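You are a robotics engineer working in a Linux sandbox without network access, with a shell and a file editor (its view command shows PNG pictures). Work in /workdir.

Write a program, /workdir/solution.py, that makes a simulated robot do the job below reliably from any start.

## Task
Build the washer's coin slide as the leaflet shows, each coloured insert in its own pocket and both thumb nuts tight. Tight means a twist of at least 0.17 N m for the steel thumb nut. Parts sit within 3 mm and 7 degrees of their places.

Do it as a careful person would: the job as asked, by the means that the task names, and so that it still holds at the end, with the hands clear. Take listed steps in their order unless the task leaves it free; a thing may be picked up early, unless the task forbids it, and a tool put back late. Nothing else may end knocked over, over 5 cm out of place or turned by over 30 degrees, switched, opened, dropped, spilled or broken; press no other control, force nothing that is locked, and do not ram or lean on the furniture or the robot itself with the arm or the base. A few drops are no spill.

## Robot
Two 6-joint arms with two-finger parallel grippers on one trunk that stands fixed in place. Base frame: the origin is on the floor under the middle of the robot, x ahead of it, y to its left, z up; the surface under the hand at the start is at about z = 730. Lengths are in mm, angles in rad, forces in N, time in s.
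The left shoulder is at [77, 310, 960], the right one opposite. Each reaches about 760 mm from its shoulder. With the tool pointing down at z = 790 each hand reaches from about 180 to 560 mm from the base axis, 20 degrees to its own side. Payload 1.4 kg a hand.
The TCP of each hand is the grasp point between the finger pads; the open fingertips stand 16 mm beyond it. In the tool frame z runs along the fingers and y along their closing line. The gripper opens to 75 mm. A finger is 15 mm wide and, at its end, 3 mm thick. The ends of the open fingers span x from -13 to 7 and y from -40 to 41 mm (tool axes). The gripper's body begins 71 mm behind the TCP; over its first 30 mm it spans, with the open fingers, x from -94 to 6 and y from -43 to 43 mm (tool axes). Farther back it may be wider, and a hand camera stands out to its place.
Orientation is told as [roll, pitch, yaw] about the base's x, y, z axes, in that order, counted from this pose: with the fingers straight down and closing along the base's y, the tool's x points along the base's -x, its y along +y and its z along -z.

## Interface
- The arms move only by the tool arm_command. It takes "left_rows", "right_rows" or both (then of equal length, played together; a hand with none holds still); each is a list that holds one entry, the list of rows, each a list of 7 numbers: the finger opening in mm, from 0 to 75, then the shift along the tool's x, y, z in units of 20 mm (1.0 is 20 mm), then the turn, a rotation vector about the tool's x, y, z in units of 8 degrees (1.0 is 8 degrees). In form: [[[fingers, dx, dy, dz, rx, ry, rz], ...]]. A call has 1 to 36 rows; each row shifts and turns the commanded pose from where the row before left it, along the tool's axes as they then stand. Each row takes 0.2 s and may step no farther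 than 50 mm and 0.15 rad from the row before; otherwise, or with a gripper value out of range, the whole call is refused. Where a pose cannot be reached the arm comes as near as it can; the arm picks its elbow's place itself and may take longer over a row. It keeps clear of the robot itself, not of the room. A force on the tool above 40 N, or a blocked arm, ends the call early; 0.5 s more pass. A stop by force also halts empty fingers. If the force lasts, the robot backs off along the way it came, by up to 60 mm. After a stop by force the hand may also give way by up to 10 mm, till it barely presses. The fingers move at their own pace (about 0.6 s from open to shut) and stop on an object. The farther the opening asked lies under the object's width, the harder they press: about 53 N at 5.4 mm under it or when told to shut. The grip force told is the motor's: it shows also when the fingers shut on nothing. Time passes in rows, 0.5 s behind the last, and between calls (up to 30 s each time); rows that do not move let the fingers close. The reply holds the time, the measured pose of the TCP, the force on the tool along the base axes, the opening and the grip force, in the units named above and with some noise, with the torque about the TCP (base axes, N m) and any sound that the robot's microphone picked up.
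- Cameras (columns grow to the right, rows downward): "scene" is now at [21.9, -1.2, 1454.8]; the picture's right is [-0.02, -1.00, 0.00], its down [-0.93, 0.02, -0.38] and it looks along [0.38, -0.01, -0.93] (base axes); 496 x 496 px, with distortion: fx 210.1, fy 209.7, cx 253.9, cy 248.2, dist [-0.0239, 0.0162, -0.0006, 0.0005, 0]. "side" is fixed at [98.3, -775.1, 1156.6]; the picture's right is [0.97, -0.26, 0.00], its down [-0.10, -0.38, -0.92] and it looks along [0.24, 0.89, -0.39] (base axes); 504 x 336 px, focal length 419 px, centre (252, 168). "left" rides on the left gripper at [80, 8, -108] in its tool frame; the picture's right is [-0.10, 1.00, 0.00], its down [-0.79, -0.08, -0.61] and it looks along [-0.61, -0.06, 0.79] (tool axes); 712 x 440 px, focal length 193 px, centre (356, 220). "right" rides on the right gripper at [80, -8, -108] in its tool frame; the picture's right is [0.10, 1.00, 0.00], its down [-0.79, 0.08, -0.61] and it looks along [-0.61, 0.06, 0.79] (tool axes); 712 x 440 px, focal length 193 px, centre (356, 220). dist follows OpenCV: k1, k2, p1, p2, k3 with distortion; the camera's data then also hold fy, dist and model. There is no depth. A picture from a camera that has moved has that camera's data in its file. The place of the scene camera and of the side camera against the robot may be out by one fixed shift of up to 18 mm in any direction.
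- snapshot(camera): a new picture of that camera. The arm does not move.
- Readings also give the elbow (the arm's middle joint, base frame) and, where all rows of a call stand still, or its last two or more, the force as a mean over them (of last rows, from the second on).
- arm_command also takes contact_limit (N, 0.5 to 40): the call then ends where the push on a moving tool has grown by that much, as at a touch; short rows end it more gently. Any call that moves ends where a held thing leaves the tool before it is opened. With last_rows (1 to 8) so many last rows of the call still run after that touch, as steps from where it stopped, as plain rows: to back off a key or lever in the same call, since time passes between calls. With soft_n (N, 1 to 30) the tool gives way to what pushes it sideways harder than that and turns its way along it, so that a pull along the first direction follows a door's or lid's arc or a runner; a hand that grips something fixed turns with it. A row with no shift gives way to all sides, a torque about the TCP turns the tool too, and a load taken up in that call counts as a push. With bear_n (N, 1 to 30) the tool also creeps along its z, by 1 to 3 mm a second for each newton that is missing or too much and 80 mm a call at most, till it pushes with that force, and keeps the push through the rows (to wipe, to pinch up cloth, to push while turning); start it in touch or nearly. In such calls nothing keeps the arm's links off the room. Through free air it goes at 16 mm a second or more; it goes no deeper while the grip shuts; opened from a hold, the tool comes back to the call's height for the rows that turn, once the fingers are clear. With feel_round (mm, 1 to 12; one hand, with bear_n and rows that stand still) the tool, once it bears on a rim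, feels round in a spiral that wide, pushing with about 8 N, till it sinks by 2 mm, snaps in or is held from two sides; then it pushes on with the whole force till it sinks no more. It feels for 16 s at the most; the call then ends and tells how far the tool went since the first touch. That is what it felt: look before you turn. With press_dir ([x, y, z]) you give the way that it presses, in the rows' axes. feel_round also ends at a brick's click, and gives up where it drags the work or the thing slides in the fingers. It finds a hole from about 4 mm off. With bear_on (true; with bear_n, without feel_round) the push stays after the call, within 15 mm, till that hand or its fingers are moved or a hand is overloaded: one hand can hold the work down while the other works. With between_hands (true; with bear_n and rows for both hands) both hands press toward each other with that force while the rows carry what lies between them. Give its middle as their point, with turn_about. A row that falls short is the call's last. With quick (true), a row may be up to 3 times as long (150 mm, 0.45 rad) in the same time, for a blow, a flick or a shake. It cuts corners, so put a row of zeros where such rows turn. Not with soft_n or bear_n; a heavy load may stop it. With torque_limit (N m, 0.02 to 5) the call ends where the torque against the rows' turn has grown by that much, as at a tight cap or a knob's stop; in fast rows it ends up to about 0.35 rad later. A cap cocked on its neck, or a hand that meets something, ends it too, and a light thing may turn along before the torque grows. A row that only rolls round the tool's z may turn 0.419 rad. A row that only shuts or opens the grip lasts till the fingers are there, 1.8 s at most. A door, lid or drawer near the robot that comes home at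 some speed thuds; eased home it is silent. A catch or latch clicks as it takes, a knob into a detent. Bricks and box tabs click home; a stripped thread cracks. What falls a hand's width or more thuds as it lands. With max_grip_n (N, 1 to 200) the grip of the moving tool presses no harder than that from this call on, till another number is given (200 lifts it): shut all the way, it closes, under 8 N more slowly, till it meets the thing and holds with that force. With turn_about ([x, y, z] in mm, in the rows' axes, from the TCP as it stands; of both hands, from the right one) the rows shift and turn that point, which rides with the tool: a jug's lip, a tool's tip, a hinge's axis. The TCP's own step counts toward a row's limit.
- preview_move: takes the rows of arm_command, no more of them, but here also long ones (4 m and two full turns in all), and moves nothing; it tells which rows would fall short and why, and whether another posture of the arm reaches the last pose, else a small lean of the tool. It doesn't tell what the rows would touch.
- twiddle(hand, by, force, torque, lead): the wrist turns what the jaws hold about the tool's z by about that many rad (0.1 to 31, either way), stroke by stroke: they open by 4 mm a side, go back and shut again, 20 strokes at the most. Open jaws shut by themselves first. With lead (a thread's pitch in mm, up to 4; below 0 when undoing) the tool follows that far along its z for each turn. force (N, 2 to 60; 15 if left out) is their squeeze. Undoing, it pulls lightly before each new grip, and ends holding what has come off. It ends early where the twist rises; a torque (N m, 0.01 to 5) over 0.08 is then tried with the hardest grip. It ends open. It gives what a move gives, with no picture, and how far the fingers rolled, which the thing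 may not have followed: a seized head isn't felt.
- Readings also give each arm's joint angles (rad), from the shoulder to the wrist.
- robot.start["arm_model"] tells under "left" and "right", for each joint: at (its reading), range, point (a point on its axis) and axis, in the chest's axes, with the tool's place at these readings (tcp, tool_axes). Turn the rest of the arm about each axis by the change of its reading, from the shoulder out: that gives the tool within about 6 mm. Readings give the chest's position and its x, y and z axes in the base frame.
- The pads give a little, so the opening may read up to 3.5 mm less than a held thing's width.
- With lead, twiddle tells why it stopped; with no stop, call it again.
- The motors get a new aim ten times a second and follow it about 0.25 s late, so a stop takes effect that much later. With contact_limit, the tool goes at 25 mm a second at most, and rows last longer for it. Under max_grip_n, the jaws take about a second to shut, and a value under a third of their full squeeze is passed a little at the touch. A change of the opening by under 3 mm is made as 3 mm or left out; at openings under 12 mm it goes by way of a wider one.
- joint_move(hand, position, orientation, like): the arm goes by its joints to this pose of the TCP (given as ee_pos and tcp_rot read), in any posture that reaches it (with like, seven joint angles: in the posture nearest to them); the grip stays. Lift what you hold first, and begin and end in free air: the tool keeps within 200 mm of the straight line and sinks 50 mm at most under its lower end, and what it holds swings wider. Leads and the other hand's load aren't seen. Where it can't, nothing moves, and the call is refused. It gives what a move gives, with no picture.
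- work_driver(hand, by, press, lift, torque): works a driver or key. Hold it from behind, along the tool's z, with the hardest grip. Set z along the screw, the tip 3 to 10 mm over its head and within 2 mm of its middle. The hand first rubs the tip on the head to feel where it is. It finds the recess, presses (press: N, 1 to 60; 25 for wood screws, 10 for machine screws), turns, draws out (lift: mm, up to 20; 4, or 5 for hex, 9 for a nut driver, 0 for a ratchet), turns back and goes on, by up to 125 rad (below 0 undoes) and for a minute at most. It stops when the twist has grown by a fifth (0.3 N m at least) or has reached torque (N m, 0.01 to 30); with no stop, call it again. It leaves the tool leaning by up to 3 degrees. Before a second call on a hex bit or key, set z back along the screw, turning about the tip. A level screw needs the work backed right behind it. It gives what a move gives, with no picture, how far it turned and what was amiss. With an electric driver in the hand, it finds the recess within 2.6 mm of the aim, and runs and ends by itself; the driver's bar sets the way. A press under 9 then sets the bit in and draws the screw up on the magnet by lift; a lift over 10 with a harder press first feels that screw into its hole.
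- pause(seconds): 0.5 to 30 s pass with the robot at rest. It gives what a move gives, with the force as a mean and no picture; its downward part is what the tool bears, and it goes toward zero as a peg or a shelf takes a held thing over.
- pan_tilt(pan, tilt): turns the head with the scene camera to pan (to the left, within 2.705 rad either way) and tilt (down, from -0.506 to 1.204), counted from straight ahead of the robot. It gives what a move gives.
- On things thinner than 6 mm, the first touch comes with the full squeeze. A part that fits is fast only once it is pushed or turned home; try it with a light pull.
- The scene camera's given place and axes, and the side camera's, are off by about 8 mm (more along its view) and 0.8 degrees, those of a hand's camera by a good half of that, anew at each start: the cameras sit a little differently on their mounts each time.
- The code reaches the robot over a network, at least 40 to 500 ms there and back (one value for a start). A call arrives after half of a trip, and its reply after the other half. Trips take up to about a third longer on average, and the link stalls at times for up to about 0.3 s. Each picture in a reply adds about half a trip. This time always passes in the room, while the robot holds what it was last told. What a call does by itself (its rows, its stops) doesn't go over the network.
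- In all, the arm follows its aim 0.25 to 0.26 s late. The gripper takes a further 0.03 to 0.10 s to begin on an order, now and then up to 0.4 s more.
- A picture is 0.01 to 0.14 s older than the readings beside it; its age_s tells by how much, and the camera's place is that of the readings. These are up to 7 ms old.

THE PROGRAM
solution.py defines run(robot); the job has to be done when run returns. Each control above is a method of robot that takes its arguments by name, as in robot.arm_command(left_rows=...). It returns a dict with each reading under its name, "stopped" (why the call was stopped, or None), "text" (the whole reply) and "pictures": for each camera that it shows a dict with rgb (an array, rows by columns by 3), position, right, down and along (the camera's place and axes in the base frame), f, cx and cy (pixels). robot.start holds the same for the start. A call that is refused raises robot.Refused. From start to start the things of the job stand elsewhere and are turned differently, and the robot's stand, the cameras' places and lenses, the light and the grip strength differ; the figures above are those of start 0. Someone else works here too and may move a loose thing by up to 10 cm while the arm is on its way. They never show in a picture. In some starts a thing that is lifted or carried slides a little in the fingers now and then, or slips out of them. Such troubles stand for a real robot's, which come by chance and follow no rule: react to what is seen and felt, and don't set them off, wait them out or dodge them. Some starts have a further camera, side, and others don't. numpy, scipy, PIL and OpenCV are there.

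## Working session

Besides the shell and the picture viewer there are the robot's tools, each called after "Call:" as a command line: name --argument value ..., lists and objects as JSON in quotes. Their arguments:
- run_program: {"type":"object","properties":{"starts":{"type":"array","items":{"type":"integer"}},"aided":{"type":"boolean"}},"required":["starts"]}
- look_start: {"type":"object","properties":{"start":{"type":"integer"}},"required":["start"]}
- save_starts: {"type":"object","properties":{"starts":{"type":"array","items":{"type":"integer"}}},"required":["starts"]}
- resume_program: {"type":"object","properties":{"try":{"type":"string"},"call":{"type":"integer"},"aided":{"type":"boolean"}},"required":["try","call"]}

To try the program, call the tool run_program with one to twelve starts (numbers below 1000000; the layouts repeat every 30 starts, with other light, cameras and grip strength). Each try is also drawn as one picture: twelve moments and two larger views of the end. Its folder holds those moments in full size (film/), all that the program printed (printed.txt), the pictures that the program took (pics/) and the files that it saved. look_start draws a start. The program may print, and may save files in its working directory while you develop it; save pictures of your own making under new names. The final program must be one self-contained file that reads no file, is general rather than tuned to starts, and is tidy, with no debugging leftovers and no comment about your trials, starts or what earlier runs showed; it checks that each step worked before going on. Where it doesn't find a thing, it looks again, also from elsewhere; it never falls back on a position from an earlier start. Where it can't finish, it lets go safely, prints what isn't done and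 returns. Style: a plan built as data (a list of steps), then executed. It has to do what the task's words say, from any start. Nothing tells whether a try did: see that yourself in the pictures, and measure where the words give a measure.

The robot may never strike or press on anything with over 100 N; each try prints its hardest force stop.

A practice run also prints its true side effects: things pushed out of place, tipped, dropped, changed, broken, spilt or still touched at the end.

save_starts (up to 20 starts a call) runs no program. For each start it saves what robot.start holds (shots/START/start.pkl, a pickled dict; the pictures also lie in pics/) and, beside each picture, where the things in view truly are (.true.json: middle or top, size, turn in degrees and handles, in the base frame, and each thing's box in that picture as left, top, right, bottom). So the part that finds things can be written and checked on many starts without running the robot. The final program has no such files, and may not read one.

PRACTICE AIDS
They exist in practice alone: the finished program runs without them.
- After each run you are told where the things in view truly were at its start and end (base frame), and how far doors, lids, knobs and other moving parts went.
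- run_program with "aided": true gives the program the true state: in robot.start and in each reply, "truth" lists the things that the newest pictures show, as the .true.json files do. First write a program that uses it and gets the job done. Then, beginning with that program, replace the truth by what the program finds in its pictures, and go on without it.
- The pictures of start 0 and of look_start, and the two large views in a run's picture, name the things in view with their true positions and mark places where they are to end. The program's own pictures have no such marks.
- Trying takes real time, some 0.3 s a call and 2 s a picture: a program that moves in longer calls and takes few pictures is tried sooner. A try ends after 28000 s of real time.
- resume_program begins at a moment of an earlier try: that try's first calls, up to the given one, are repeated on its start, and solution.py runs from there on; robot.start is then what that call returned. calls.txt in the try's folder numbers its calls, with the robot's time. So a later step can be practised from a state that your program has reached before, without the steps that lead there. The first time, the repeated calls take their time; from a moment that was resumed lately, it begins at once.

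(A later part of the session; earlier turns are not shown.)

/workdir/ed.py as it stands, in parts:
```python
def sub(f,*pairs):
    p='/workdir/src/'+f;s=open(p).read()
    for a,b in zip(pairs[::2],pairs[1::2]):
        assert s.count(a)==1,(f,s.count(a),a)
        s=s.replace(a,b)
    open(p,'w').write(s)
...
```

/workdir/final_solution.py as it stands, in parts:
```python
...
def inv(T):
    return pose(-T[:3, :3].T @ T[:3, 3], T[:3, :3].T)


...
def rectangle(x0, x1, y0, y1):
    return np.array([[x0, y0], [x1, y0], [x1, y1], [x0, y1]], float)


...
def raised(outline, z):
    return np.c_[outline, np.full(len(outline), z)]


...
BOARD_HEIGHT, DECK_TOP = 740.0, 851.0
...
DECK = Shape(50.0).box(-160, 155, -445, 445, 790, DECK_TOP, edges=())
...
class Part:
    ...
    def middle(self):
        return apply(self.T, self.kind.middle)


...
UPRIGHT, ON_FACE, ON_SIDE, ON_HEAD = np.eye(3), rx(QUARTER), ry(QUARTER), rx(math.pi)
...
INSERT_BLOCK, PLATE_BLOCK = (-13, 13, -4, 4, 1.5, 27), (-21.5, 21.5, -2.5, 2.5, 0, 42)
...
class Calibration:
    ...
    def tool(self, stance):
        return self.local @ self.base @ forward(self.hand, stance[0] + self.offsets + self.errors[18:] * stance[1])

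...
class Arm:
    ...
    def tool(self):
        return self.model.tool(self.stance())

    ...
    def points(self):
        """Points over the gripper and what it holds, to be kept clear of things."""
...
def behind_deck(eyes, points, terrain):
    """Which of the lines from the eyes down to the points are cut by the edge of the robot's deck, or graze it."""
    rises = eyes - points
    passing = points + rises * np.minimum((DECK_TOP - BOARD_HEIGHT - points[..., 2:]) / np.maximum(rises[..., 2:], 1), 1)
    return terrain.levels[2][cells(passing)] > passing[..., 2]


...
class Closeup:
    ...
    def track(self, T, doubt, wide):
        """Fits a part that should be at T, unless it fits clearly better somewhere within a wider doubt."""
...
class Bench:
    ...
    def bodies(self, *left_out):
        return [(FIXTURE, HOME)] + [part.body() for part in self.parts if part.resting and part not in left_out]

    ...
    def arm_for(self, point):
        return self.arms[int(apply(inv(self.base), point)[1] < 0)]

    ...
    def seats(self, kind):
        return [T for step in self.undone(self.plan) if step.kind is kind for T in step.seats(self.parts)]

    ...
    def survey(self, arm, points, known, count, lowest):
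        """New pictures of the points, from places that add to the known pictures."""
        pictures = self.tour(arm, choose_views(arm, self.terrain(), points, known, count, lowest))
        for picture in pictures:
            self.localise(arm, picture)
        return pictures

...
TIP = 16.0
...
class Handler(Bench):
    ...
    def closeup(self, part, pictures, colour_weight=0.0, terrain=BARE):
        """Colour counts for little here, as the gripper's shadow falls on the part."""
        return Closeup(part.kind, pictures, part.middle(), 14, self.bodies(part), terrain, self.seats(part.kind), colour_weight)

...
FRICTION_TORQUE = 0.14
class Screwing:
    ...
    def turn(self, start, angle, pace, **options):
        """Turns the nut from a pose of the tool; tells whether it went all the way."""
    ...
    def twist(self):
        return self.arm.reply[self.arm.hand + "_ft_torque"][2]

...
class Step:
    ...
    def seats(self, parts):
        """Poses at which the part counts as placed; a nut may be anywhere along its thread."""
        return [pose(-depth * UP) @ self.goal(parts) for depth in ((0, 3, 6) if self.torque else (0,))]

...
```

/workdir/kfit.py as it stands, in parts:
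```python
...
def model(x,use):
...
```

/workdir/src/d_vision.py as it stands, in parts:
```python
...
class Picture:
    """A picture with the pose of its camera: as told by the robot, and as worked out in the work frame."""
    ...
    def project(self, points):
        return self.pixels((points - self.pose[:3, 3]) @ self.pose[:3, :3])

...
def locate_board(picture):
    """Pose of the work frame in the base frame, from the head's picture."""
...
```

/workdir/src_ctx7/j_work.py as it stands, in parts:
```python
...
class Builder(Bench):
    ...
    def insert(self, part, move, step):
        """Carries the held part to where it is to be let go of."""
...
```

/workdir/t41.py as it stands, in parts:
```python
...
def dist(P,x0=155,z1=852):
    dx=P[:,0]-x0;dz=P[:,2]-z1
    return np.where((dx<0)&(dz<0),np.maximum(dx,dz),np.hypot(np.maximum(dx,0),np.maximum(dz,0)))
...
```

```bash
cd /workdir; cat src/g_find.py
```

```text
# ---------------------------------------------------------------- finding parts

LEANS = raised(np.vstack([[0, 0]] + [circle(0, 0, angle, 16) for angle in (0.07, 0.15, 0.26, 0.42)]), 0)


def locate_leaflet(pictures):
    """Pose of the leaflet, whose paper is brighter than what lies around it, on all four sides."""
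    corners, following = LEAFLET_OUTLINE, np.roll(LEAFLET_OUTLINE, -1, 0)
    border = np.linspace(corners, following, 14)[1:-1]
    inward = unit(np.roll(following, -1, 0) - following)

    def contrast(places, gap):
        pairs = np.array([border + gap * inward, border - gap * inward])
        points = twisted(pairs.reshape(-1, 3), places @ LEVEL, np.zeros(3)).reshape((-1,) + pairs.shape)
        total, count, off_board = 0, 30, ~inside(points[:, 1], BOARD, -8)
        for picture in pictures:
            pixels = picture.project(points)
            light, seen = np.log(pick(picture.rgb, pixels).min(-1) + 10.0), picture.shows(pixels).all(1)
            total += (np.clip(light[:, 0] - light[:, 1], -0.3, 0.3) * seen * off_board).sum(1)
            count += seen.sum(1)
        return np.log(np.maximum(total / count, -0.05) + 0.1).sum(1)

    def refined(place):
        for gap in (8, 3):
            step, score = climb(lambda v: contrast(place + v, gap), np.array([1.2, 1.2, 0.006]) * gap, 6, 80)
            place = place + step
        return score, place

    grids = (np.array(list(product(range(116, 290, 12), range(-200, 201, 14), [yaw]))) for yaw in np.arange(-7, 8) * 0.06)
    best = np.array([grid[contrast(grid, 12).argmax()] for grid in grids])
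    place = max(map(refined, best[np.argsort(-contrast(best, 12))[:5]]), key=lambda x: x[0])[1]
    return pose([*place[:2], 0], rz(place[2]))


def best_pictures(pictures, point, terrain, count):
    """The pictures that show a point best, from different sides."""
    lines = [sight_lines(p.pose[None], point[None], p, terrain, 110) for p in pictures]
    directions, sharpness = np.array([d[0, 0] for d, _ in lines]), np.array([s[0, 0] for _, s in lines]) ** 0.6
    chosen = []
    while len(chosen) < count and sharpness.max(initial=0) > 0:
        k = sharpness.argmax()
        chosen.append(pictures[k])
        sharpness = sharpness * np.minimum(np.linalg.norm(directions - directions[k], axis=1) / 0.6, 1)
    return chosen


def clearances(kind, T, heights):
    points = apply(T, kind.points)
    return points[:, 2] - heights[cells(points)]


def offset_from(part, T):
    """The distance and the angle by which a part lies off a pose."""
    kind = part.kind
    turns = (inv(part.T) @ T @ kind.symmetries)[:, :3, :3]
    cosines = turns[:, 2, 2] if kind.is_round else (np.trace(turns, axis1=1, axis2=2) - 1) / 2
    return np.linalg.norm(part.middle() - apply(T, kind.middle)), math.acos(np.clip(cosines.max(), -1, 1))


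def is_at(part, T):
    distance, angle = offset_from(part, T)
    return distance < 2.8 and angle < 6.5 * DEG


def apart(part, T):
    distance, angle = offset_from(part, T)
    return distance + 0.8 * part.kind.radius * angle


def levelled(kind, T):
    """The nearest pose in which the part could lie on a level surface."""
    up = T[2, :3]
    if kind.is_round:
        out = unit([up[0] + 1e-9, up[1], 0])
        options = [UP, -UP] + [rest[2, 2] * UP + math.hypot(*rest[2, :2]) * out for rest, _ in kind.rests]
    else:
        options = np.vstack([np.eye(3), -np.eye(3)])
    nearest = T[:3, :3] @ max(options, key=lambda v: v @ up)
    axis = np.cross(nearest, UP)
    return nudged(T, np.r_[0, 0, 0, unit(axis) * math.asin(np.linalg.norm(axis))], apply(T, kind.middle))


def off_edges(picture, bodies):
    """A mask of the picture that leaves out the bodies' edges."""
    mask = np.ones_like(picture.free)
    for shape, T in bodies:
        rows = shape.seen_from(apply(inv(T), picture.pose[:3, 3]))
        ends = apply(T, rows[:, None, :3] + rows[:, None, 3:6] * rows[:, None, 6:7] * [[-0.6], [0.6]])
        ends = ends[((ends - picture.pose[:3, 3]) @ picture.pose[:3, 2]).min(1) > 20]
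        cv2.polylines(mask, list(np.round(picture.project(ends)).astype(np.int32)), False, 0, 3)
    return mask


class Closeup:
    """What several pictures show around one place; poses of a kind of part are tried against them.

    seats: the poses in which such a part sits when it is built in."""

    def __init__(self, kind, pictures, point, reach, others, terrain, seats, colour_weight=0.5):
        self.kind, self.point, self.reach, self.heights = kind, point, reach, terrain.supports
        self.cuts = [picture.around(point, 0.8 * kind.radius + reach) for picture in pictures]
        self.others, self.colour_weight = others, colour_weight
        self.seats = [T for T in seats if np.linalg.norm((apply(T, kind.middle) - point)[:2]) < reach]
        self.grains = {}

    def outlines(self, T):
        outlines = (Outline(cut, self.kind.shape, T, self.others) for cut in self.cuts)
        return [outline for outline in outlines if len(outline.rows) > 3]

    def scorer(self, T, blur, outlines):
        """A function that tells how well the edges fit under twists of the pose T; blur is in mm."""
        terms, pivot, total = [], apply(T, self.kind.middle), 1e-6
        for outline in outlines:
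            cut = outline.picture
            if (cut, blur) not in self.grains:
                self.grains[cut, blur] = np.clip(cut.grain(max(blur * cut.scale, 0.8)), -1, 1)
            points, expected = outline.template(T)
            step = len(points) // 90 + 1
            terms.append((cut, points[::step], step * expected[::step].astype(np.float32).ravel()))
            total += np.linalg.norm(expected, axis=1).sum() / max(outline.share, 0.5) ** 0.5

        def score(twists):
            return sum((pick(self.grains[cut, blur], cut.project(twisted(points, twists, pivot)))
                       .reshape(len(twists), -1) @ expected for cut, points, expected in terms),
                       np.zeros(len(twists))) / total

        return score

    def tint(self, T, outlines):
        middle = apply(T, self.kind.middle)
        return np.median([np.median(o.picture.tints(o.picture.project(0.6 * apply(T, o.rows[:, :3]) + 0.4 * middle)), 0)
                          for o in outlines], 0)

    def sweep(self, rest, headings):
        """The best places and headings for a part that lies in one way, level or leaning on what is under it."""
        kind, step = self.kind, max(2.4, self.kind.radius / 12)
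        side = np.arange(-self.reach, self.reach + 0.1, step)
        shifts = np.array([[x, y, 0] for x, y in product(side, side) if math.hypot(x, y) < 1.15 * self.reach])
        found = []
        for heading in np.linspace(0, headings, int(headings * kind.radius / (2.6 * step)) + 1, endpoint=False):
            T = pose(self.point, rz(heading) @ rest) @ pose(-kind.middle)
            points = apply(T, kind.points)
            low = points[points[:, 2] < points[:, 2].min() + 3]
            low = low[::len(low) // 60 + 1]
            ground = self.heights[cells(low + shifts[:, None])] - low[:, 2]
            rises = (ground[:, None] - np.cross(LEANS[:, None], low - self.point)[..., 2]).max(2)
            level, sunk = (np.c_[shifts[:, :2], rise, 0 * shifts] for rise in (rises[:, 0], ground.mean(1)))
            leaning = np.c_[shifts[:, :2], rises.min(1), LEANS[rises.argmin(1)]]
            twists = np.vstack([level] + [x[x[:, 2] < level[:, 2] - 2] for x in (sunk, leaning)])
            T[2, 3] += twists[:, 2].mean()
            twists[:, 2] -= twists[:, 2].mean()
            scores = self.scorer(T, 0.8 * step, self.outlines(T))(twists)
            found.append((scores.max(), nudged(T, twists[scores.argmax()], apply(T, kind.middle))))
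        return sorted(found, key=lambda x: -x[0])

    def home_in(self, T, spread):
        """Improves a pose that may be off by about spread mm."""
        while spread > 1.2:
            scale = np.r_[spread, spread, 0.7 * spread, [1.2 * spread / self.kind.radius] * 3]
            score = self.scorer(T, round(0.7 * spread, 1), self.outlines(T))
            step = climb(lambda v: score(v) - 0.003 * ((v / scale) ** 2).sum(1), scale, 7, 100)[0]
            T, spread = nudged(T, step, apply(T, self.kind.middle)), spread / 2.2
        return T

    def align(self, T, doubt, widest=1.7, start=None):
        """Fits the edges; T is the expected pose and doubt its covariance."""
        pivot, prior, found = apply(T, self.kind.middle), np.linalg.inv(doubt), T if start is None else start
        for k, spread in enumerate(spreads(widest)):
            if k % 3 == 0:
                outlines = self.outlines(found)
            if not outlines:
                return Part(self.kind, T, doubt)
            H, b, _ = edge_equations([(outline, found) for outline in outlines], pivot, spread)
            found = nudged(found, np.linalg.solve(H + prior, b - prior @ twist_between(found, T, pivot)), pivot)
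        part = Part(self.kind, found, np.linalg.inv(H + prior))
        part.edge_fit, part.tint = self.scorer(found, 0.5, outlines)(np.zeros((1, 6)))[0], self.tint(found, outlines)
        part.fit = part.edge_fit * self.kind.likeness(part.tint) ** self.colour_weight
        return part

    def track(self, T, doubt, wide):
        """Fits a part that should be at T, unless it fits clearly better somewhere within a wider doubt."""
        near, root, pivot, start = self.align(T, doubt), np.linalg.cholesky(wide), apply(T, self.kind.middle), T
        for share in (1.0, 0.4):
            score = self.scorer(start, share * max(2.0, self.kind.radius / 25), self.outlines(start))
            step = climb(lambda v: score(v @ root.T) - 0.005 * (v * v).sum(1), np.full(6, share), 8, 120)[0]
            start = nudged(start, root @ step, pivot)
        far = max((self.align(T, wide, start=x) for x in (T, start)), key=lambda p: p.fit - 0.015 * apart(p, T))
        note("  track", near.fit, far.fit, twist_between(far.T, T, pivot))
        return far if far.fit > 1.2 * near.fit + 0.04 + 0.015 * min(apart(far, T), 8) else near

    def own_edge_fit(self, T):
        """How well those edges fit that would not show without the part: an empty pocket has much the same rim."""
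        outlines = self.outlines(T)
        for outline in outlines:
            pixels = outline.picture.project(apply(T, outline.rows[:, :3]))
            outline.rows = outline.rows[pick(off_edges(outline.picture, self.others), pixels, cv2.INTER_NEAREST) > 0]
        outlines = [outline for outline in outlines if len(outline.rows)]
        count = sum(len(outline.rows) for outline in outlines)
        return max(self.scorer(T, 0.5, outlines)(np.zeros((1, 6)))[0], 0) * count / (count + 8)

    def buried(self, T):
        points = apply(T, 0.7 * self.kind.points + 0.3 * self.kind.middle)
        return np.any([shape.holds(apply(inv(place), points), 0) for shape, place in self.others], 0).mean() > 0.65

    def rest(self, T):
        """Fits the pose of a part that lies on something, level if the pictures agree."""
        kind = self.kind
        free = self.align(T, np.diag(np.r_[[2.0] * 3, [2.5 / kind.radius] * 3] ** 2))
        if any(offset_from(free, seat)[0] < 3 for seat in self.seats):
            free.fit *= min(1, 1.4 * self.own_edge_fit(free.T) / max(free.edge_fit, 0.01))
            return free
        if self.buried(free.T):
            return Part(kind, T, free.doubt)
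        level = levelled(kind, free.T)
        gaps = clearances(kind, level, self.heights)
        level[2, 3] -= gaps[gaps > -4.5].min(initial=20)
        if apart(free, level) < 5:
            flat = self.align(level, np.diag(np.r_[2, 2, 0.1, np.array([0.1, 0.1, 2.5]) / kind.radius] ** 2))
            if flat.fit > 0.9 * free.fit:
                return flat
        gaps = clearances(kind, free.T, self.heights)
        free.fit *= 0.95 * np.mean(gaps > -2.5) ** 2 / (1 + (max(gaps.min() - 2, 0) / 3) ** 2)
        return free

    def shading_fits(self, options):
        """How well the shading of a part's faces agrees with each of a few poses, against the best of them."""
        misfits = []
        for cut in (outline.picture for outline in self.outlines(options[0].T) if outline.share > 0.4):
            single, band = copy.copy(self), np.zeros_like(cut.free)
            single.cuts = [cut]
            poses = [single.align(option.T, doubts(np.eye(3), [1] * 3, [0.005] * 3), 3.3).T for option in options]
            for T, outline in ((T, outline) for T in poses for outline in single.outlines(T)):
                for pixel in cut.project(apply(T, outline.rows[:, :3])).round().astype(int).tolist():
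                    cv2.circle(band, pixel, int(1 + 1.5 * cut.scale), 1, -1)
            misfits.append([shading_misfit(cut, self.kind.shape, T, band * cut.free > 0) for T in poses])
        misfits = np.mean(misfits or [[0]], 0)
        return np.exp(2.5 * (misfits.min() - misfits))

    def either_way(self, part):
        """The turn of a part that fits best, with its lead over the next; on the board, most parts stand upright."""
        options = [part] + [self.rest(part.T @ turn) for turn in self.kind.lookalikes]
        merits = np.array([p.fit * (1.6 if p.T[2, 2] > 0.85 and p.middle()[2] > 6 else 1) for p in options])
        if self.kind in INSERTS and part.fit > 0.15:
            merits *= self.shading_fits(options)
        if self.kind is PLATE:
            lettering = np.array([apply(p.T, PRICE_LETTERING) for p in options])
            merits *= np.exp(8 * np.mean([cut.tints(cut.project(lettering))[..., 0] for cut in self.cuts], (0, 2)))
        best = options[merits.argmax()]
        best.lead = merits.max() / np.delete(merits, merits.argmax()).max(initial=0.01)
        return best

    def search(self):
        """The likeliest pose of a part here."""
        found = sorted((x for rest in self.kind.rests for x in self.sweep(*rest)[:2]), key=lambda x: -x[0])
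        spread = max(2.4, self.kind.radius / 12)
        parts = [self.rest(self.home_in(T, spread)) for score, T in found[:3] if score >= 0.85 * found[0][0]]
        parts += [self.rest(seat) for seat in self.seats]
        return max(parts, key=lambda part: part.fit, default=Part(self.kind, HOME))


def loose_edges(picture, bodies, printed):
    """How densely the picture shows edges that neither the known bodies nor the printed sheets account for."""
    unexplained = off_edges(picture, bodies)
    for outline in printed:
        fill(unexplained, picture, apply(inv(picture.pose), outline), 3)
    strength = np.linalg.norm(picture.grain(0.4), axis=2)
    picture.thin_edges = None
    return cv2.GaussianBlur(unexplained * np.clip(4 * strength - 1.8, 0, 1), (0, 0), 4)


class Clues:
    """Colours and loose edges that the pictures show just over the surfaces of a region."""

    STEP = 4.0

    def __init__(self, pictures, bounds, bodies, printed, terrain):
        axes = [np.arange(*bounds[k:k + 2], self.STEP) for k in (0, 2)]
        self.pictures, self.size = pictures, (len(axes[0]), len(axes[1]))
        self.points = raised(np.array(list(product(*axes))), 0)
        self.points[:, 2] = terrain.heights[cells(self.points)] + 7
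        self.tints = np.array([p.tints(p.project(self.points)) for p in pictures])
        self.edges = np.sqrt([pick(loose_edges(p, bodies, printed), p.project(self.points)) for p in pictures])

    def places(self, kind, terrain):
        """Where a part of a kind may lie, the likeliest place first."""
        weights = np.array([sight_lines(p.pose[None], self.points, p, terrain)[1][0] for p in self.pictures]) ** 0.6
        vacant = self.points[:, 2] > terrain.heights[cells(self.points)]
        weights *= vacant * (self.points[:, 2] < 80) / (weights.sum(0) + 0.1)
        colour, edges = (cv2.GaussianBlur((weights * x).sum(0).reshape(self.size), (0, 0), kind.radius / 3.5 / self.STEP)
                         for x in (kind.likeness(self.tints), self.edges))
        promise = colour ** (1 + (kind.radius > 50)) * edges ** 2
        peaks = np.flatnonzero((promise >= cv2.dilate(promise, np.ones((5, 5), np.uint8))) & (promise > 0))
        return self.points[peaks[np.argsort(-promise.ravel()[peaks])]]
```

```bash
cd /workdir; grep -n -E '^.{121,}$' src/[a-w]_*.py | grep -v "note("
```

```text
src/c_models.py:84:    """Points over the gripper, and over a hand's camera: x, y, z and the level of the terrain that each has to clear."""
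src/c_models.py:168:LEAFLET = Shape(50.0).solid(raised(rectangle(-9, 170, -213, 213), TABLE_Z), raised(rectangle(148, 170, -213, 213), 262), ())
src/c_parts.py:117:SPRING = Kind("return spring", Shape(2.5).post(0, 0, 7.5, 0, 43), [0.5, 0.14, -0.9, 0.2, 0.15, 0.3], [(ON_SIDE, math.pi)],
src/c_parts.py:137:             [(1, PLATE_BLOCK, along(2, 30, 35)), (2, PLATE_BLOCK, along(2, 21)), (0, PLATE_BLOCK, along(2, 30, 35, 12))],
src/d_vision.py:112:        along = (self.picture.project(points + 0.1 * self.rows[:, 3:6] @ T[:3, :3].T) - self.picture.project(points)) * 10
src/d_vision.py:114:        return points, np.c_[y * y - x * x, -2 * x * y] * np.linalg.norm(along, axis=1, keepdims=True) * self.rows[:, 6:7]
src/f_views.py:8:    passing = points + rises * np.minimum((DECK_TOP - BOARD_HEIGHT - points[..., 2:]) / np.maximum(rises[..., 2:], 1), 1)
src/g_find.py:31:    grids = (np.array(list(product(range(116, 290, 12), range(-200, 201, 14), [yaw]))) for yaw in np.arange(-7, 8) * 0.06)
src/g_find.py:291:        colour, edges = (cv2.GaussianBlur((weights * x).sum(0).reshape(self.size), (0, 0), kind.radius / 3.5 / self.STEP)
src/h_bench.py:80:        robot = [(gripper_shape(picture.opening), inv(arm.model.mount)), (DECK, inv(expected) @ arm.model.base @ pose([8, 0, 0]))]
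src/h_bench.py:135:            doubted = sum(kind is part.kind and np.linalg.norm(point - part.middle()) < 10 for kind, point in self.phantoms)
src/i_plan.py:27:    costs[good] += 5 * behind_deck(tools[good, :3] @ arm.model.mount[:, 3], tools[good, :3] @ [0, 0, TIP + 10, 1], terrain)
src/i_plan.py:129:        self.grasp, self.width, self.square = inv(part.T) @ start.tool(a, g), start.grasps.widths[g], start.grasps.square
src/j_work.py:35:        return Closeup(part.kind, pictures, part.middle(), 14, self.bodies(part), terrain, self.seats(part.kind), colour_weight)
src/j_work.py:43:            pictures += self.survey(self.arm_for(point), points, pictures, count, rise + 20 + 0.8 * kind.radius + max(point[2], 0))
src/j_work.py:60:        found = self.closeup(part, pictures).track(part.T, part.doubt + spread ** 2 * sliding, part.doubt + 12 * sliding)
src/j_work.py:291:        free = self.turn(start, self.angle, pace, grip=0, max_grip_n=force, **options) and self.twist() < FRICTION_TORQUE
```

```bash
cd /workdir; sed -n 108,115p src/d_vision.py; python - <<'E'
from ed import sub
sub('c_models.py','''"""Points over the gripper, and over a hand's camera: x, y, z and the level of the terrain that each has to clear."""''',
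'''"""Points over the gripper and a hand's camera: x, y, z and the level of the terrain that each has to clear."""''',
'''TABLE_Z), raised(rectangle(148, 170, -213, 213), 262), ())''','''TABLE_Z),
                            raised(rectangle(148, 170, -213, 213), 262), ())''')
sub('c_parts.py','''0.15, 0.3], [(ON_SIDE, math.pi)],
''','''0.15, 0.3],
              [(ON_SIDE, math.pi)],
''','''(2, PLATE_BLOCK, along(2, 21)), (0, PLATE_BLOCK, along(2, 30, 35, 12))],
             lookalikes''','''(2, PLATE_BLOCK, along(2, 21)),
              (0, PLATE_BLOCK, along(2, 30, 35, 12))], lookalikes''')
sub('d_vision.py','''        along = (self.picture.project(points + 0.1 * self.rows[:, 3:6] @ T[:3, :3].T) - self.picture.project(points)) * 10
''','''        ahead = points + 0.1 * self.rows[:, 3:6] @ T[:3, :3].T
        along = (self.picture.project(ahead) - self.picture.project(points)) * 10
''','''        return points, np.c_[y * y - x * x, -2 * x * y] * np.linalg.norm(along, axis=1, keepdims=True) * self.rows[:, 6:7]
''','''        lengths = np.linalg.norm(along, axis=1, keepdims=True) * self.rows[:, 6:7]
        return points, np.c_[y * y - x * x, -2 * x * y] * lengths
''')
sub('f_views.py','''    passing = points + rises * np.minimum((DECK_TOP - BOARD_HEIGHT - points[..., 2:]) / np.maximum(rises[..., 2:], 1), 1)
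''','''    share = (DECK_TOP - BOARD_HEIGHT - points[..., 2:]) / np.maximum(rises[..., 2:], 1)
    passing = points + rises * np.minimum(share, 1)
''')
sub('g_find.py','''    grids = (np.array(list(product(range(116, 290, 12), range(-200, 201, 14), [yaw]))) for yaw in np.arange(-7, 8) * 0.06)
''','''    grids = (np.array(list(product(range(116, 290, 12), range(-200, 201, 14), [0.06 * k]))) for k in range(-7, 8))
''','''        colour, edges = (cv2.GaussianBlur((weights * x).sum(0).reshape(self.size), (0, 0), kind.radius / 3.5 / self.STEP)
''','''        blur = kind.radius / 3.5 / self.STEP
        colour, edges = (cv2.GaussianBlur((weights * x).sum(0).reshape(self.size), (0, 0), blur)
''')
sub('h_bench.py','''inv(arm.model.mount)), (DECK, inv(expected)''','''inv(arm.model.mount)),
                 (DECK, inv(expected)''',
'''            doubted = sum(kind is part.kind and np.linalg.norm(point - part.middle()) < 10 for kind, point in self.phantoms)
''','''            doubted = sum(kind is part.kind and math.dist(point, part.middle()) < 10 for kind, point in self.phantoms)
''')
sub('i_plan.py','''    costs[good] += 5 * behind_deck(tools[good, :3] @ arm.model.mount[:, 3], tools[good, :3] @ [0, 0, TIP + 10, 1], terrain)
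''','''    eyes, targets = tools[good, :3] @ arm.model.mount[:, 3], tools[good, :3] @ [0, 0, TIP + 10, 1]
    costs[good] += 5 * behind_deck(eyes, targets, terrain)
''','''        self.grasp, self.width, self.square = inv(part.T) @ start.tool(a, g), start.grasps.widths[g], start.grasps.square
''','''        self.grasp = inv(part.T) @ start.tool(a, g)
        self.width, self.square = start.grasps.widths[g], start.grasps.square
''')
sub('j_work.py','''self.bodies(part), terrain, self.seats(part.kind), colour_weight)''','''self.bodies(part), terrain, self.seats(part.kind),
                       colour_weight)''',
'''            pictures += self.survey(self.arm_for(point), points, pictures, count, rise + 20 + 0.8 * kind.radius + max(point[2], 0))
''','''            lowest = rise + 20 + 0.8 * kind.radius + max(point[2], 0)
            pictures += self.survey(self.arm_for(point), points, pictures, count, lowest)
''','''        found = self.closeup(part, pictures).track(part.T, part.doubt + spread ** 2 * sliding, part.doubt + 12 * sliding)
''','''        closeup = self.closeup(part, pictures)
        found = closeup.track(part.T, part.doubt + spread ** 2 * sliding, part.doubt + 12 * sliding)
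''','''        free = self.turn(start, self.angle, pace, grip=0, max_grip_n=force, **options) and self.twist() < FRICTION_TORQUE
''','''        done = self.turn(start, self.angle, pace, grip=0, max_grip_n=force, **options)
        free = done and self.twist() < FRICTION_TORQUE
''')
E
python final.py; python names.py; cp final_solution.py solution.py; rm -rf src_run31; cp -r src src_run31; python - <<'E'
import pickle,numpy as np,time,sys
sys.path.insert(0,'/workdir')
import solution as S
st=pickle.load(open('/workdir/shots/0/start.pkl','rb'))
t=time.time();print(S.locate_board(S.Picture(st['pictures']['scene'])).round(2),time.time()-t)
E
```

```text
    def template(self, T):
        """The bits of edge as points, with the grain that each should lie on, weighted by its length."""
        points = apply(T, self.rows[:, :3])
        along = (self.picture.project(points + 0.1 * self.rows[:, 3:6] @ T[:3, :3].T) - self.picture.project(points)) * 10
        x, y = unit(along).T
        return points, np.c_[y * y - x * x, -2 * x * y] * np.linalg.norm(along, axis=1, keepdims=True) * self.rows[:, 6:7]

2541 lines; longest 120
undefined {'EXTRA'}
unused {'__init__', '__getattr__'}
unknown attrs set()
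[[ 1.0000e+00  1.0000e-01  0.0000e+00  4.7448e+02]
 [-1.0000e-01  1.0000e+00  0.0000e+00  5.5840e+01]
 [ 0.0000e+00  0.0000e+00  1.0000e+00  7.4000e+02]
 [ 0.0000e+00  0.0000e+00  0.0000e+00  1.0000e+00]] 0.7261645793914795
```

Call:
run_program --starts '[80,81,83,85]'

```text
start 80: the program ran to its end; ended at 2392 s after 1301 calls; force stops 0; side effects: none; picture: runs/031_start80/film.png
truly, at the start (base frame, mm): coin carrier middle [398.0, -28.0, 765.0], turned -80.0 degrees; guide roller middle [512.0, 284.0, 749.0], turned -166.0 degrees; guide roller middle [475.0, 235.0, 749.0], turned -90.0 degrees; guide roller middle [420.0, 172.0, 749.0], turned -14.0 degrees; guide roller middle [605.0, 198.0, 749.0], turned -132.0 degrees; return spring middle [332.0, 124.0, 748.0], turned 18.0 degrees; return spring middle [594.0, 275.0, 748.0], turned -40.0 degrees; ratchet bar middle [369.0, -252.0, 750.0], turned 97.0 degrees; yellow coin insert middle [470.0, -164.0, 753.0], turned 45.0 degrees; black blank insert middle [467.0, -92.0, 753.0], turned -67.0 degrees; blue coin insert middle [454.0, -225.0, 753.0], turned 61.0 degrees; green coin insert middle [316.0, -280.0, 743.0], turned 98.0 degrees; black blank insert middle [521.0, -332.0, 753.0], turned 57.0 degrees; yellow coin insert middle [331.0, -345.0, 753.0], turned -147.0 degrees; chute cover middle [392.0, 304.0, 754.0], turned -90.0 degrees; price plate middle [435.0, -282.0, 761.0], turned -89.0 degrees
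truly, at the end (base frame, mm): coin carrier middle [553.0, -47.0, 777.0], turned -89.0 degrees; guide roller middle [514.0, -21.0, 769.0], turned -71.0 degrees; guide roller middle [513.0, 39.0, 769.0], turned -75.0 degrees; guide roller middle [591.0, 40.0, 769.0], turned 46.0 degrees; guide roller middle [592.0, -20.0, 769.0], turned -74.0 degrees; return spring middle [570.0, 79.0, 768.0], turned -89.0 degrees; return spring middle [532.0, 79.0, 768.0], turned -89.0 degrees; ratchet bar middle [552.0, -6.0, 773.0], turned 91.0 degrees; yellow coin insert middle [534.0, -54.0, 776.0], turned 90.0 degrees; black blank insert middle [572.0, -53.0, 776.0], turned -90.0 degrees; blue coin insert middle [552.0, -54.0, 776.0], turned 91.0 degrees; green coin insert middle [553.0, -100.0, 776.0], turned 91.0 degrees; black blank insert middle [535.0, -100.0, 776.0], turned 93.0 degrees; yellow coin insert middle [573.0, -100.0, 776.0], turned -90.0 degrees; chute cover middle [553.0, 36.0, 799.0], turned -88.0 degrees; price plate middle [552.0, 49.0, 817.0], turned -89.0 degrees
 173 s: the guide roller is in place
 203 s: the guide roller is in place
 236 s: the guide roller is in place
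 274 s: the guide roller is in place
 316 s: the coin carrier is in place
 378 s: the ratchet bar is in place
 423 s: the return spring is in place
 468 s: the return spring is in place
 504 s: the black insert is in place
 562 s: the yellow insert is in place
 606 s: the blue insert is in place
 689 s: the green insert is in place
 723 s: the yellow insert is in place
1033 s: the black insert did not go in; trying again
1098 s: the black insert is in place
1154 s: the chute cover is in place
1647 s: the nut holds against 0.36 N m
1653 s: the thumb nut is in place
2036 s: the nut holds against 0.37 N m
2043 s: the thumb nut is in place
2213 s: the price plate did not go in; trying again
2359 s: the price plate is in place
The coin slide is built and both nuts are tight.

start 81: the program ran to its end; ended at 2125 s after 1028 calls; force stops 0; side effects: none; picture: runs/031_start81/film.png
truly, at the start (base frame, mm): coin carrier middle [421.0, 71.0, 765.0], turned -96.0 degrees; guide roller middle [638.0, 407.0, 739.0], turned 177.0 degrees; guide roller middle [694.0, 222.0, 749.0], turned 175.0 degrees; guide roller middle [584.0, 414.0, 739.0], turned 173.0 degrees; guide roller middle [347.0, 183.0, 739.0], turned -67.0 degrees; return spring middle [368.0, 268.0, 748.0], turned -68.0 degrees; return spring middle [517.0, 239.0, 748.0], turned -167.0 degrees; ratchet bar middle [478.0, -291.0, 740.0], turned 144.0 degrees; yellow coin insert middle [634.0, -265.0, 753.0], turned -64.0 degrees; black blank insert middle [353.0, 29.0, 753.0], turned -141.0 degrees; blue coin insert middle [348.0, -81.0, 753.0], turned 78.0 degrees; green coin insert middle [467.0, -87.0, 753.0], turned -177.0 degrees; black blank insert middle [365.0, 74.0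, 753.0], turned -38.0 degrees; yellow coin insert middle [383.0, -244.0, 753.0], turned 129.0 degrees; chute cover middle [447.0, 392.0, 755.0], turned 150.0 degrees; price plate middle [427.0, -191.0, 761.0], turned -96.0 degrees
truly, at the end (base frame, mm): coin carrier middle [572.0, 29.0, 777.0], turned -96.0 degrees; guide roller middle [542.0, 120.0, 769.0], turned -172.0 degrees; guide roller middle [620.0, 112.0, 769.0], turned 141.0 degrees; guide roller middle [536.0, 60.0, 769.0], turned -140.0 degrees; guide roller middle [614.0, 52.0, 769.0], turned -68.0 degrees; return spring middle [567.0, 156.0, 768.0], turned 84.0 degrees; return spring middle [603.0, 151.0, 768.0], turned 84.0 degrees; ratchet bar middle [576.0, 70.0, 773.0], turned -96.0 degrees; yellow coin insert middle [586.0, -25.0, 776.0], turned -96.0 degrees; black blank insert middle [547.0, -21.0, 776.0], turned 84.0 degrees; blue coin insert middle [571.0, 23.0, 776.0], turned 84.0 degrees; green coin insert middle [567.0, -23.0, 776.0], turned 84.0 degrees; black blank insert middle [590.0, 21.0, 776.0], turned -96.0 degrees; yellow coin insert middle [553.0, 24.0, 776.0], turned 84.0 degrees; chute cover middle [581.0, 112.0, 799.0], turned -95.0 degrees; price plate middle [583.0, 125.0, 817.0], turned -95.0 degrees
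 184 s: the guide roller is in place
 217 s: the guide roller is in place
 336 s: the guide roller is in place
 413 s: the guide roller is in place
 473 s: the coin carrier is in place
 624 s: the ratchet bar is in place
 665 s: the return spring is in place
 704 s: the return spring is in place
 760 s: the black insert is in place
 800 s: the yellow insert is in place
 896 s: the blue insert is in place
 939 s: the green insert is in place
1007 s: the yellow insert is in place
1046 s: the black insert is in place
1185 s: the chute cover is in place
1704 s: the nut holds against 0.42 N m
1713 s: the thumb nut is in place
2028 s: the nut holds against 0.32 N m
2035 s: the thumb nut is in place
2104 s: the price plate is in place
The coin slide is built and both nuts are tight.

start 83: the program ran to its end; ended at 2301 s after 902 calls; force stops 0; side effects: none; picture: runs/031_start83/film.png
truly, at the start (base frame, mm): coin carrier middle [249.0, 251.0, 757.0], turned -79.0 degrees; guide roller middle [341.0, 372.0, 749.0], turned -123.0 degrees; guide roller middle [311.0, 109.0, 749.0], turned 105.0 degrees; guide roller middle [592.0, 343.0, 739.0], turned 97.0 degrees; guide roller middle [587.0, 201.0, 749.0], turned -171.0 degrees; return spring middle [555.0, 443.0, 748.0], turned 79.0 degrees; return spring middle [563.0, 520.0, 738.0], turned 122.0 degrees; ratchet bar middle [648.0, -96.0, 736.0], turned 119.0 degrees; yellow coin insert middle [372.0, -59.0, 753.0], turned 105.0 degrees; black blank insert middle [431.0, -123.0, 753.0], turned 110.0 degrees; blue coin insert middle [394.0, 132.0, 753.0], turned -178.0 degrees; green coin insert middle [557.0, 291.0, 753.0], turned 173.0 degrees; black blank insert middle [597.0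, -9.0, 753.0], turned -47.0 degrees; yellow coin insert middle [643.0, -55.0, 743.0], turned -176.0 degrees; chute cover middle [370.0, 464.0, 757.0], turned 12.0 degrees; price plate middle [394.0, -115.0, 761.0], turned -83.0 degrees
truly, at the end (base frame, mm): coin carrier middle [486.0, 131.0, 777.0], turned -83.0 degrees; guide roller middle [437.0, 212.0, 769.0], turned -94.0 degrees; guide roller middle [522.0, 162.0, 769.0], turned -38.0 degrees; guide roller middle [445.0, 153.0, 769.0], turned -68.0 degrees; guide roller middle [515.0, 222.0, 769.0], turned 70.0 degrees; return spring middle [490.0, 259.0, 768.0], turned -83.0 degrees; return spring middle [453.0, 252.0, 768.0], turned 98.0 degrees; yellow coin insert middle [512.0, 81.0, 776.0], turned 97.0 degrees; black blank insert middle [505.0, 127.0, 776.0], turned 97.0 degrees; blue coin insert middle [487.0, 124.0, 776.0], turned -82.0 degrees; green coin insert middle [492.0, 78.0, 776.0], turned -83.0 degrees; black blank insert middle [474.0, 77.0, 776.0], turned -83.0 degrees; yellow coin insert middle [468.0, 122.0, 776.0], turned -83.0 degrees; chute cover middle [475.0, 214.0, 799.0], turned -83.0 degrees; price plate middle [474.0, 227.0, 817.0], turned -83.0 degrees; steel thumb nut middle [440.0, 183.0, 800.0], turned 43.0 degrees
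 213 s: the guide roller is in place
 263 s: the guide roller is in place
 307 s: the guide roller is in place
 345 s: the guide roller is not there; trying again
 519 s: the guide roller is in place
 597 s: the coin carrier is in place
 751 s: the ratchet bar is in place
 821 s: the return spring is in place
 925 s: the return spring is in place
 978 s: the black insert is in place
1051 s: the yellow insert is in place
1105 s: the blue insert is in place
1152 s: the green insert is in place
1292 s: the yellow insert is in place
1410 s: the black insert is in place
1503 s: the chute cover is in place
1805 s: the nut holds against 0.43 N m
1813 s: the thumb nut is in place
2184 s: the nut holds against 0.34 N m
2192 s: the thumb nut is in place
2278 s: the price plate is in place
The coin slide is built and both nuts are tight.

start 85: the program ran to its end; ended at 1938 s after 900 calls; force stops 0; side effects: none; picture: runs/031_start85/film.png
truly, at the start (base frame, mm): coin carrier middle [362.0, 27.0, 765.0], turned -113.0 degrees; guide roller middle [585.0, -82.0, 749.0], turned -174.0 degrees; guide roller middle [596.0, 279.0, 749.0], turned 118.0 degrees; guide roller middle [592.0, 27.0, 749.0], turned 127.0 degrees; guide roller middle [637.0, 238.0, 739.0], turned -6.0 degrees; return spring middle [606.0, 195.0, 748.0], turned 148.0 degrees; return spring middle [520.0, 359.0, 738.0], turned -32.0 degrees; ratchet bar middle [400.0, -379.0, 736.0], turned 158.0 degrees; yellow coin insert middle [545.0, -176.0, 753.0], turned 136.0 degrees; black blank insert middle [343.0, -232.0, 753.0], turned 22.0 degrees; blue coin insert middle [286.0, -228.0, 753.0], turned 17.0 degrees; green coin insert middle [283.0, -347.0, 753.0],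 turned 125.0 degrees; black blank insert middle [261.0, -267.0, 753.0], turned -159.0 degrees; yellow coin insert middle [407.0, -171.0, 753.0], turned -39.0 degrees; chute cover middle [356.0, 233.0, 761.0], turned -74.0 degrees; price plate middle [357.0, -288.0, 761.0], turned -94.0 degrees
truly, at the end (base frame, mm): coin carrier middle [493.0, -63.0, 777.0], turned -93.0 degrees; guide roller middle [537.0, 21.0, 769.0], turned 123.0 degrees; guide roller middle [456.0, -34.0, 769.0], turned 41.0 degrees; guide roller middle [533.0, -39.0, 769.0], turned -170.0 degrees; guide roller middle [460.0, 26.0, 769.0], turned -129.0 degrees; return spring middle [521.0, 61.0, 768.0], turned 87.0 degrees; return spring middle [482.0, 63.0, 768.0], turned -94.0 degrees; ratchet bar middle [495.0, -22.0, 773.0], turned -94.0 degrees; yellow coin insert middle [474.0, -68.0, 776.0], turned 87.0 degrees; black blank insert middle [470.0, -114.0, 776.0], turned 87.0 degrees; blue coin insert middle [493.0, -69.0, 776.0], turned -94.0 degrees; green coin insert middle [490.0, -115.0, 776.0], turned 86.0 degrees; black blank insert middle [511.0, -71.0, 776.0], turned -94.0 degrees; yellow coin insert middle [509.0, -117.0, 776.0], turned -93.0 degrees; chute cover middle [498.0, 20.0, 799.0], turned -94.0 degrees; price plate middle [499.0, 33.0, 817.0], turned -93.0 degrees
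 183 s: the guide roller is in place
 336 s: the guide roller is in place
 373 s: the guide roller is in place
 415 s: the guide roller is in place
 461 s: the coin carrier is in place
 603 s: the ratchet bar slipped; trying again
 717 s: the ratchet bar is in place
 785 s: the return spring is in place
 838 s: the return spring is in place
 874 s: the black insert is in place
 912 s: the yellow insert is in place
 950 s: the blue insert is in place
 989 s: the green insert is in place
1026 s: the yellow insert is in place
1060 s: the black insert is in place
1129 s: the chute cover is in place
1495 s: the nut holds against 0.38 N m
1506 s: the thumb nut is in place
1824 s: the nut holds against 0.33 N m
1831 s: the thumb nut is in place
1904 s: the price plate is in place
The coin slide is built and both nuts are tight.
```

```bash
cd /workdir; ls runs/031_start80; cat runs/031_start80/printed.txt | head -5; awk '$2>=720 && $2<=1040' runs/031_start80/calls.txt | awk '{print $1,$2,$4}' | sed -n '1p;$p'; awk '$2>=2043 && $2<=2360' runs/031_start80/calls.txt | sed -n '1p;$p'
```

```text
calls.txt
film
film.png
pics
printed.txt
solution.py
 173 s: the guide roller is in place
 203 s: the guide roller is in place
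 236 s: the guide roller is in place
 274 s: the guide roller is in place
 316 s: the coin carrier is in place
457 721.2 arm_command
691 1038.0 snapshot
1072 2043.1 s arm_command
1293 2359.3 s snapshot
```

View /workdir/runs/031_start80/film.png

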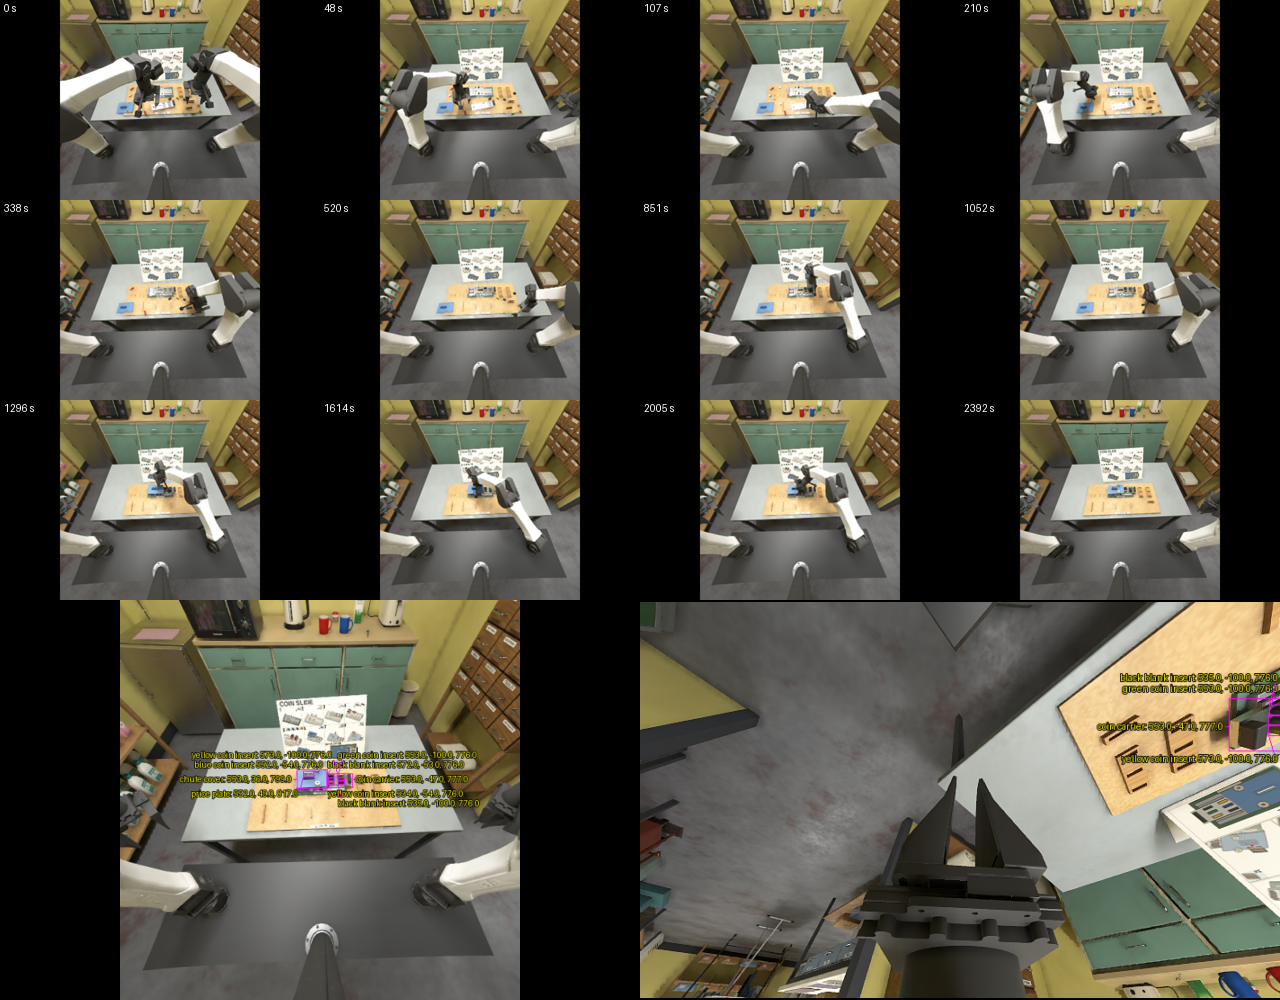

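```bash
cd /workdir; cat > endviews.py <<'E'
import sys,glob,cv2,numpy as np,re
ims=[]
for r in sys.argv[1:]:
    f=sorted(glob.glob(f'/workdir/runs/{r}/pics/*_left.png')+glob.glob(f'/workdir/runs/{r}/pics/*_right.png'),key=lambda x:int(re.findall(r'(\d+)_\w+\.png',x.split('/')[-1])[0]))
    t={int(l.split()[0]):float(l.split()[1]) for l in open(f'/workdir/runs/{r}/calls.txt') if l.split()[0].isdigit()}
    tb=[float(l.split()[0]) for l in open(f'/workdir/runs/{r}/printed.txt') if 'insert is in place' in l][-1]
    num=lambda x:int(x.split('/')[-1].split('_')[0])
    inner=[x for x in f if t.get(num(x),0)>tb+1][:3]
    row=[]
    for x in inner[:2]+f[-3:-1]:
        im=cv2.imread(x)[20:360,156:556].copy();cv2.putText(im,r[4:]+' '+str(num(x)),(3,14),0,.5,(0,255,255),1);row.append(im)
    ims.append(np.hstack(row))
cv2.imwrite('/workdir/v/a.png',np.vstack(ims))
E
python endviews.py 031_start80 031_start81 031_start83 031_start85
```

```text
(no output)
```

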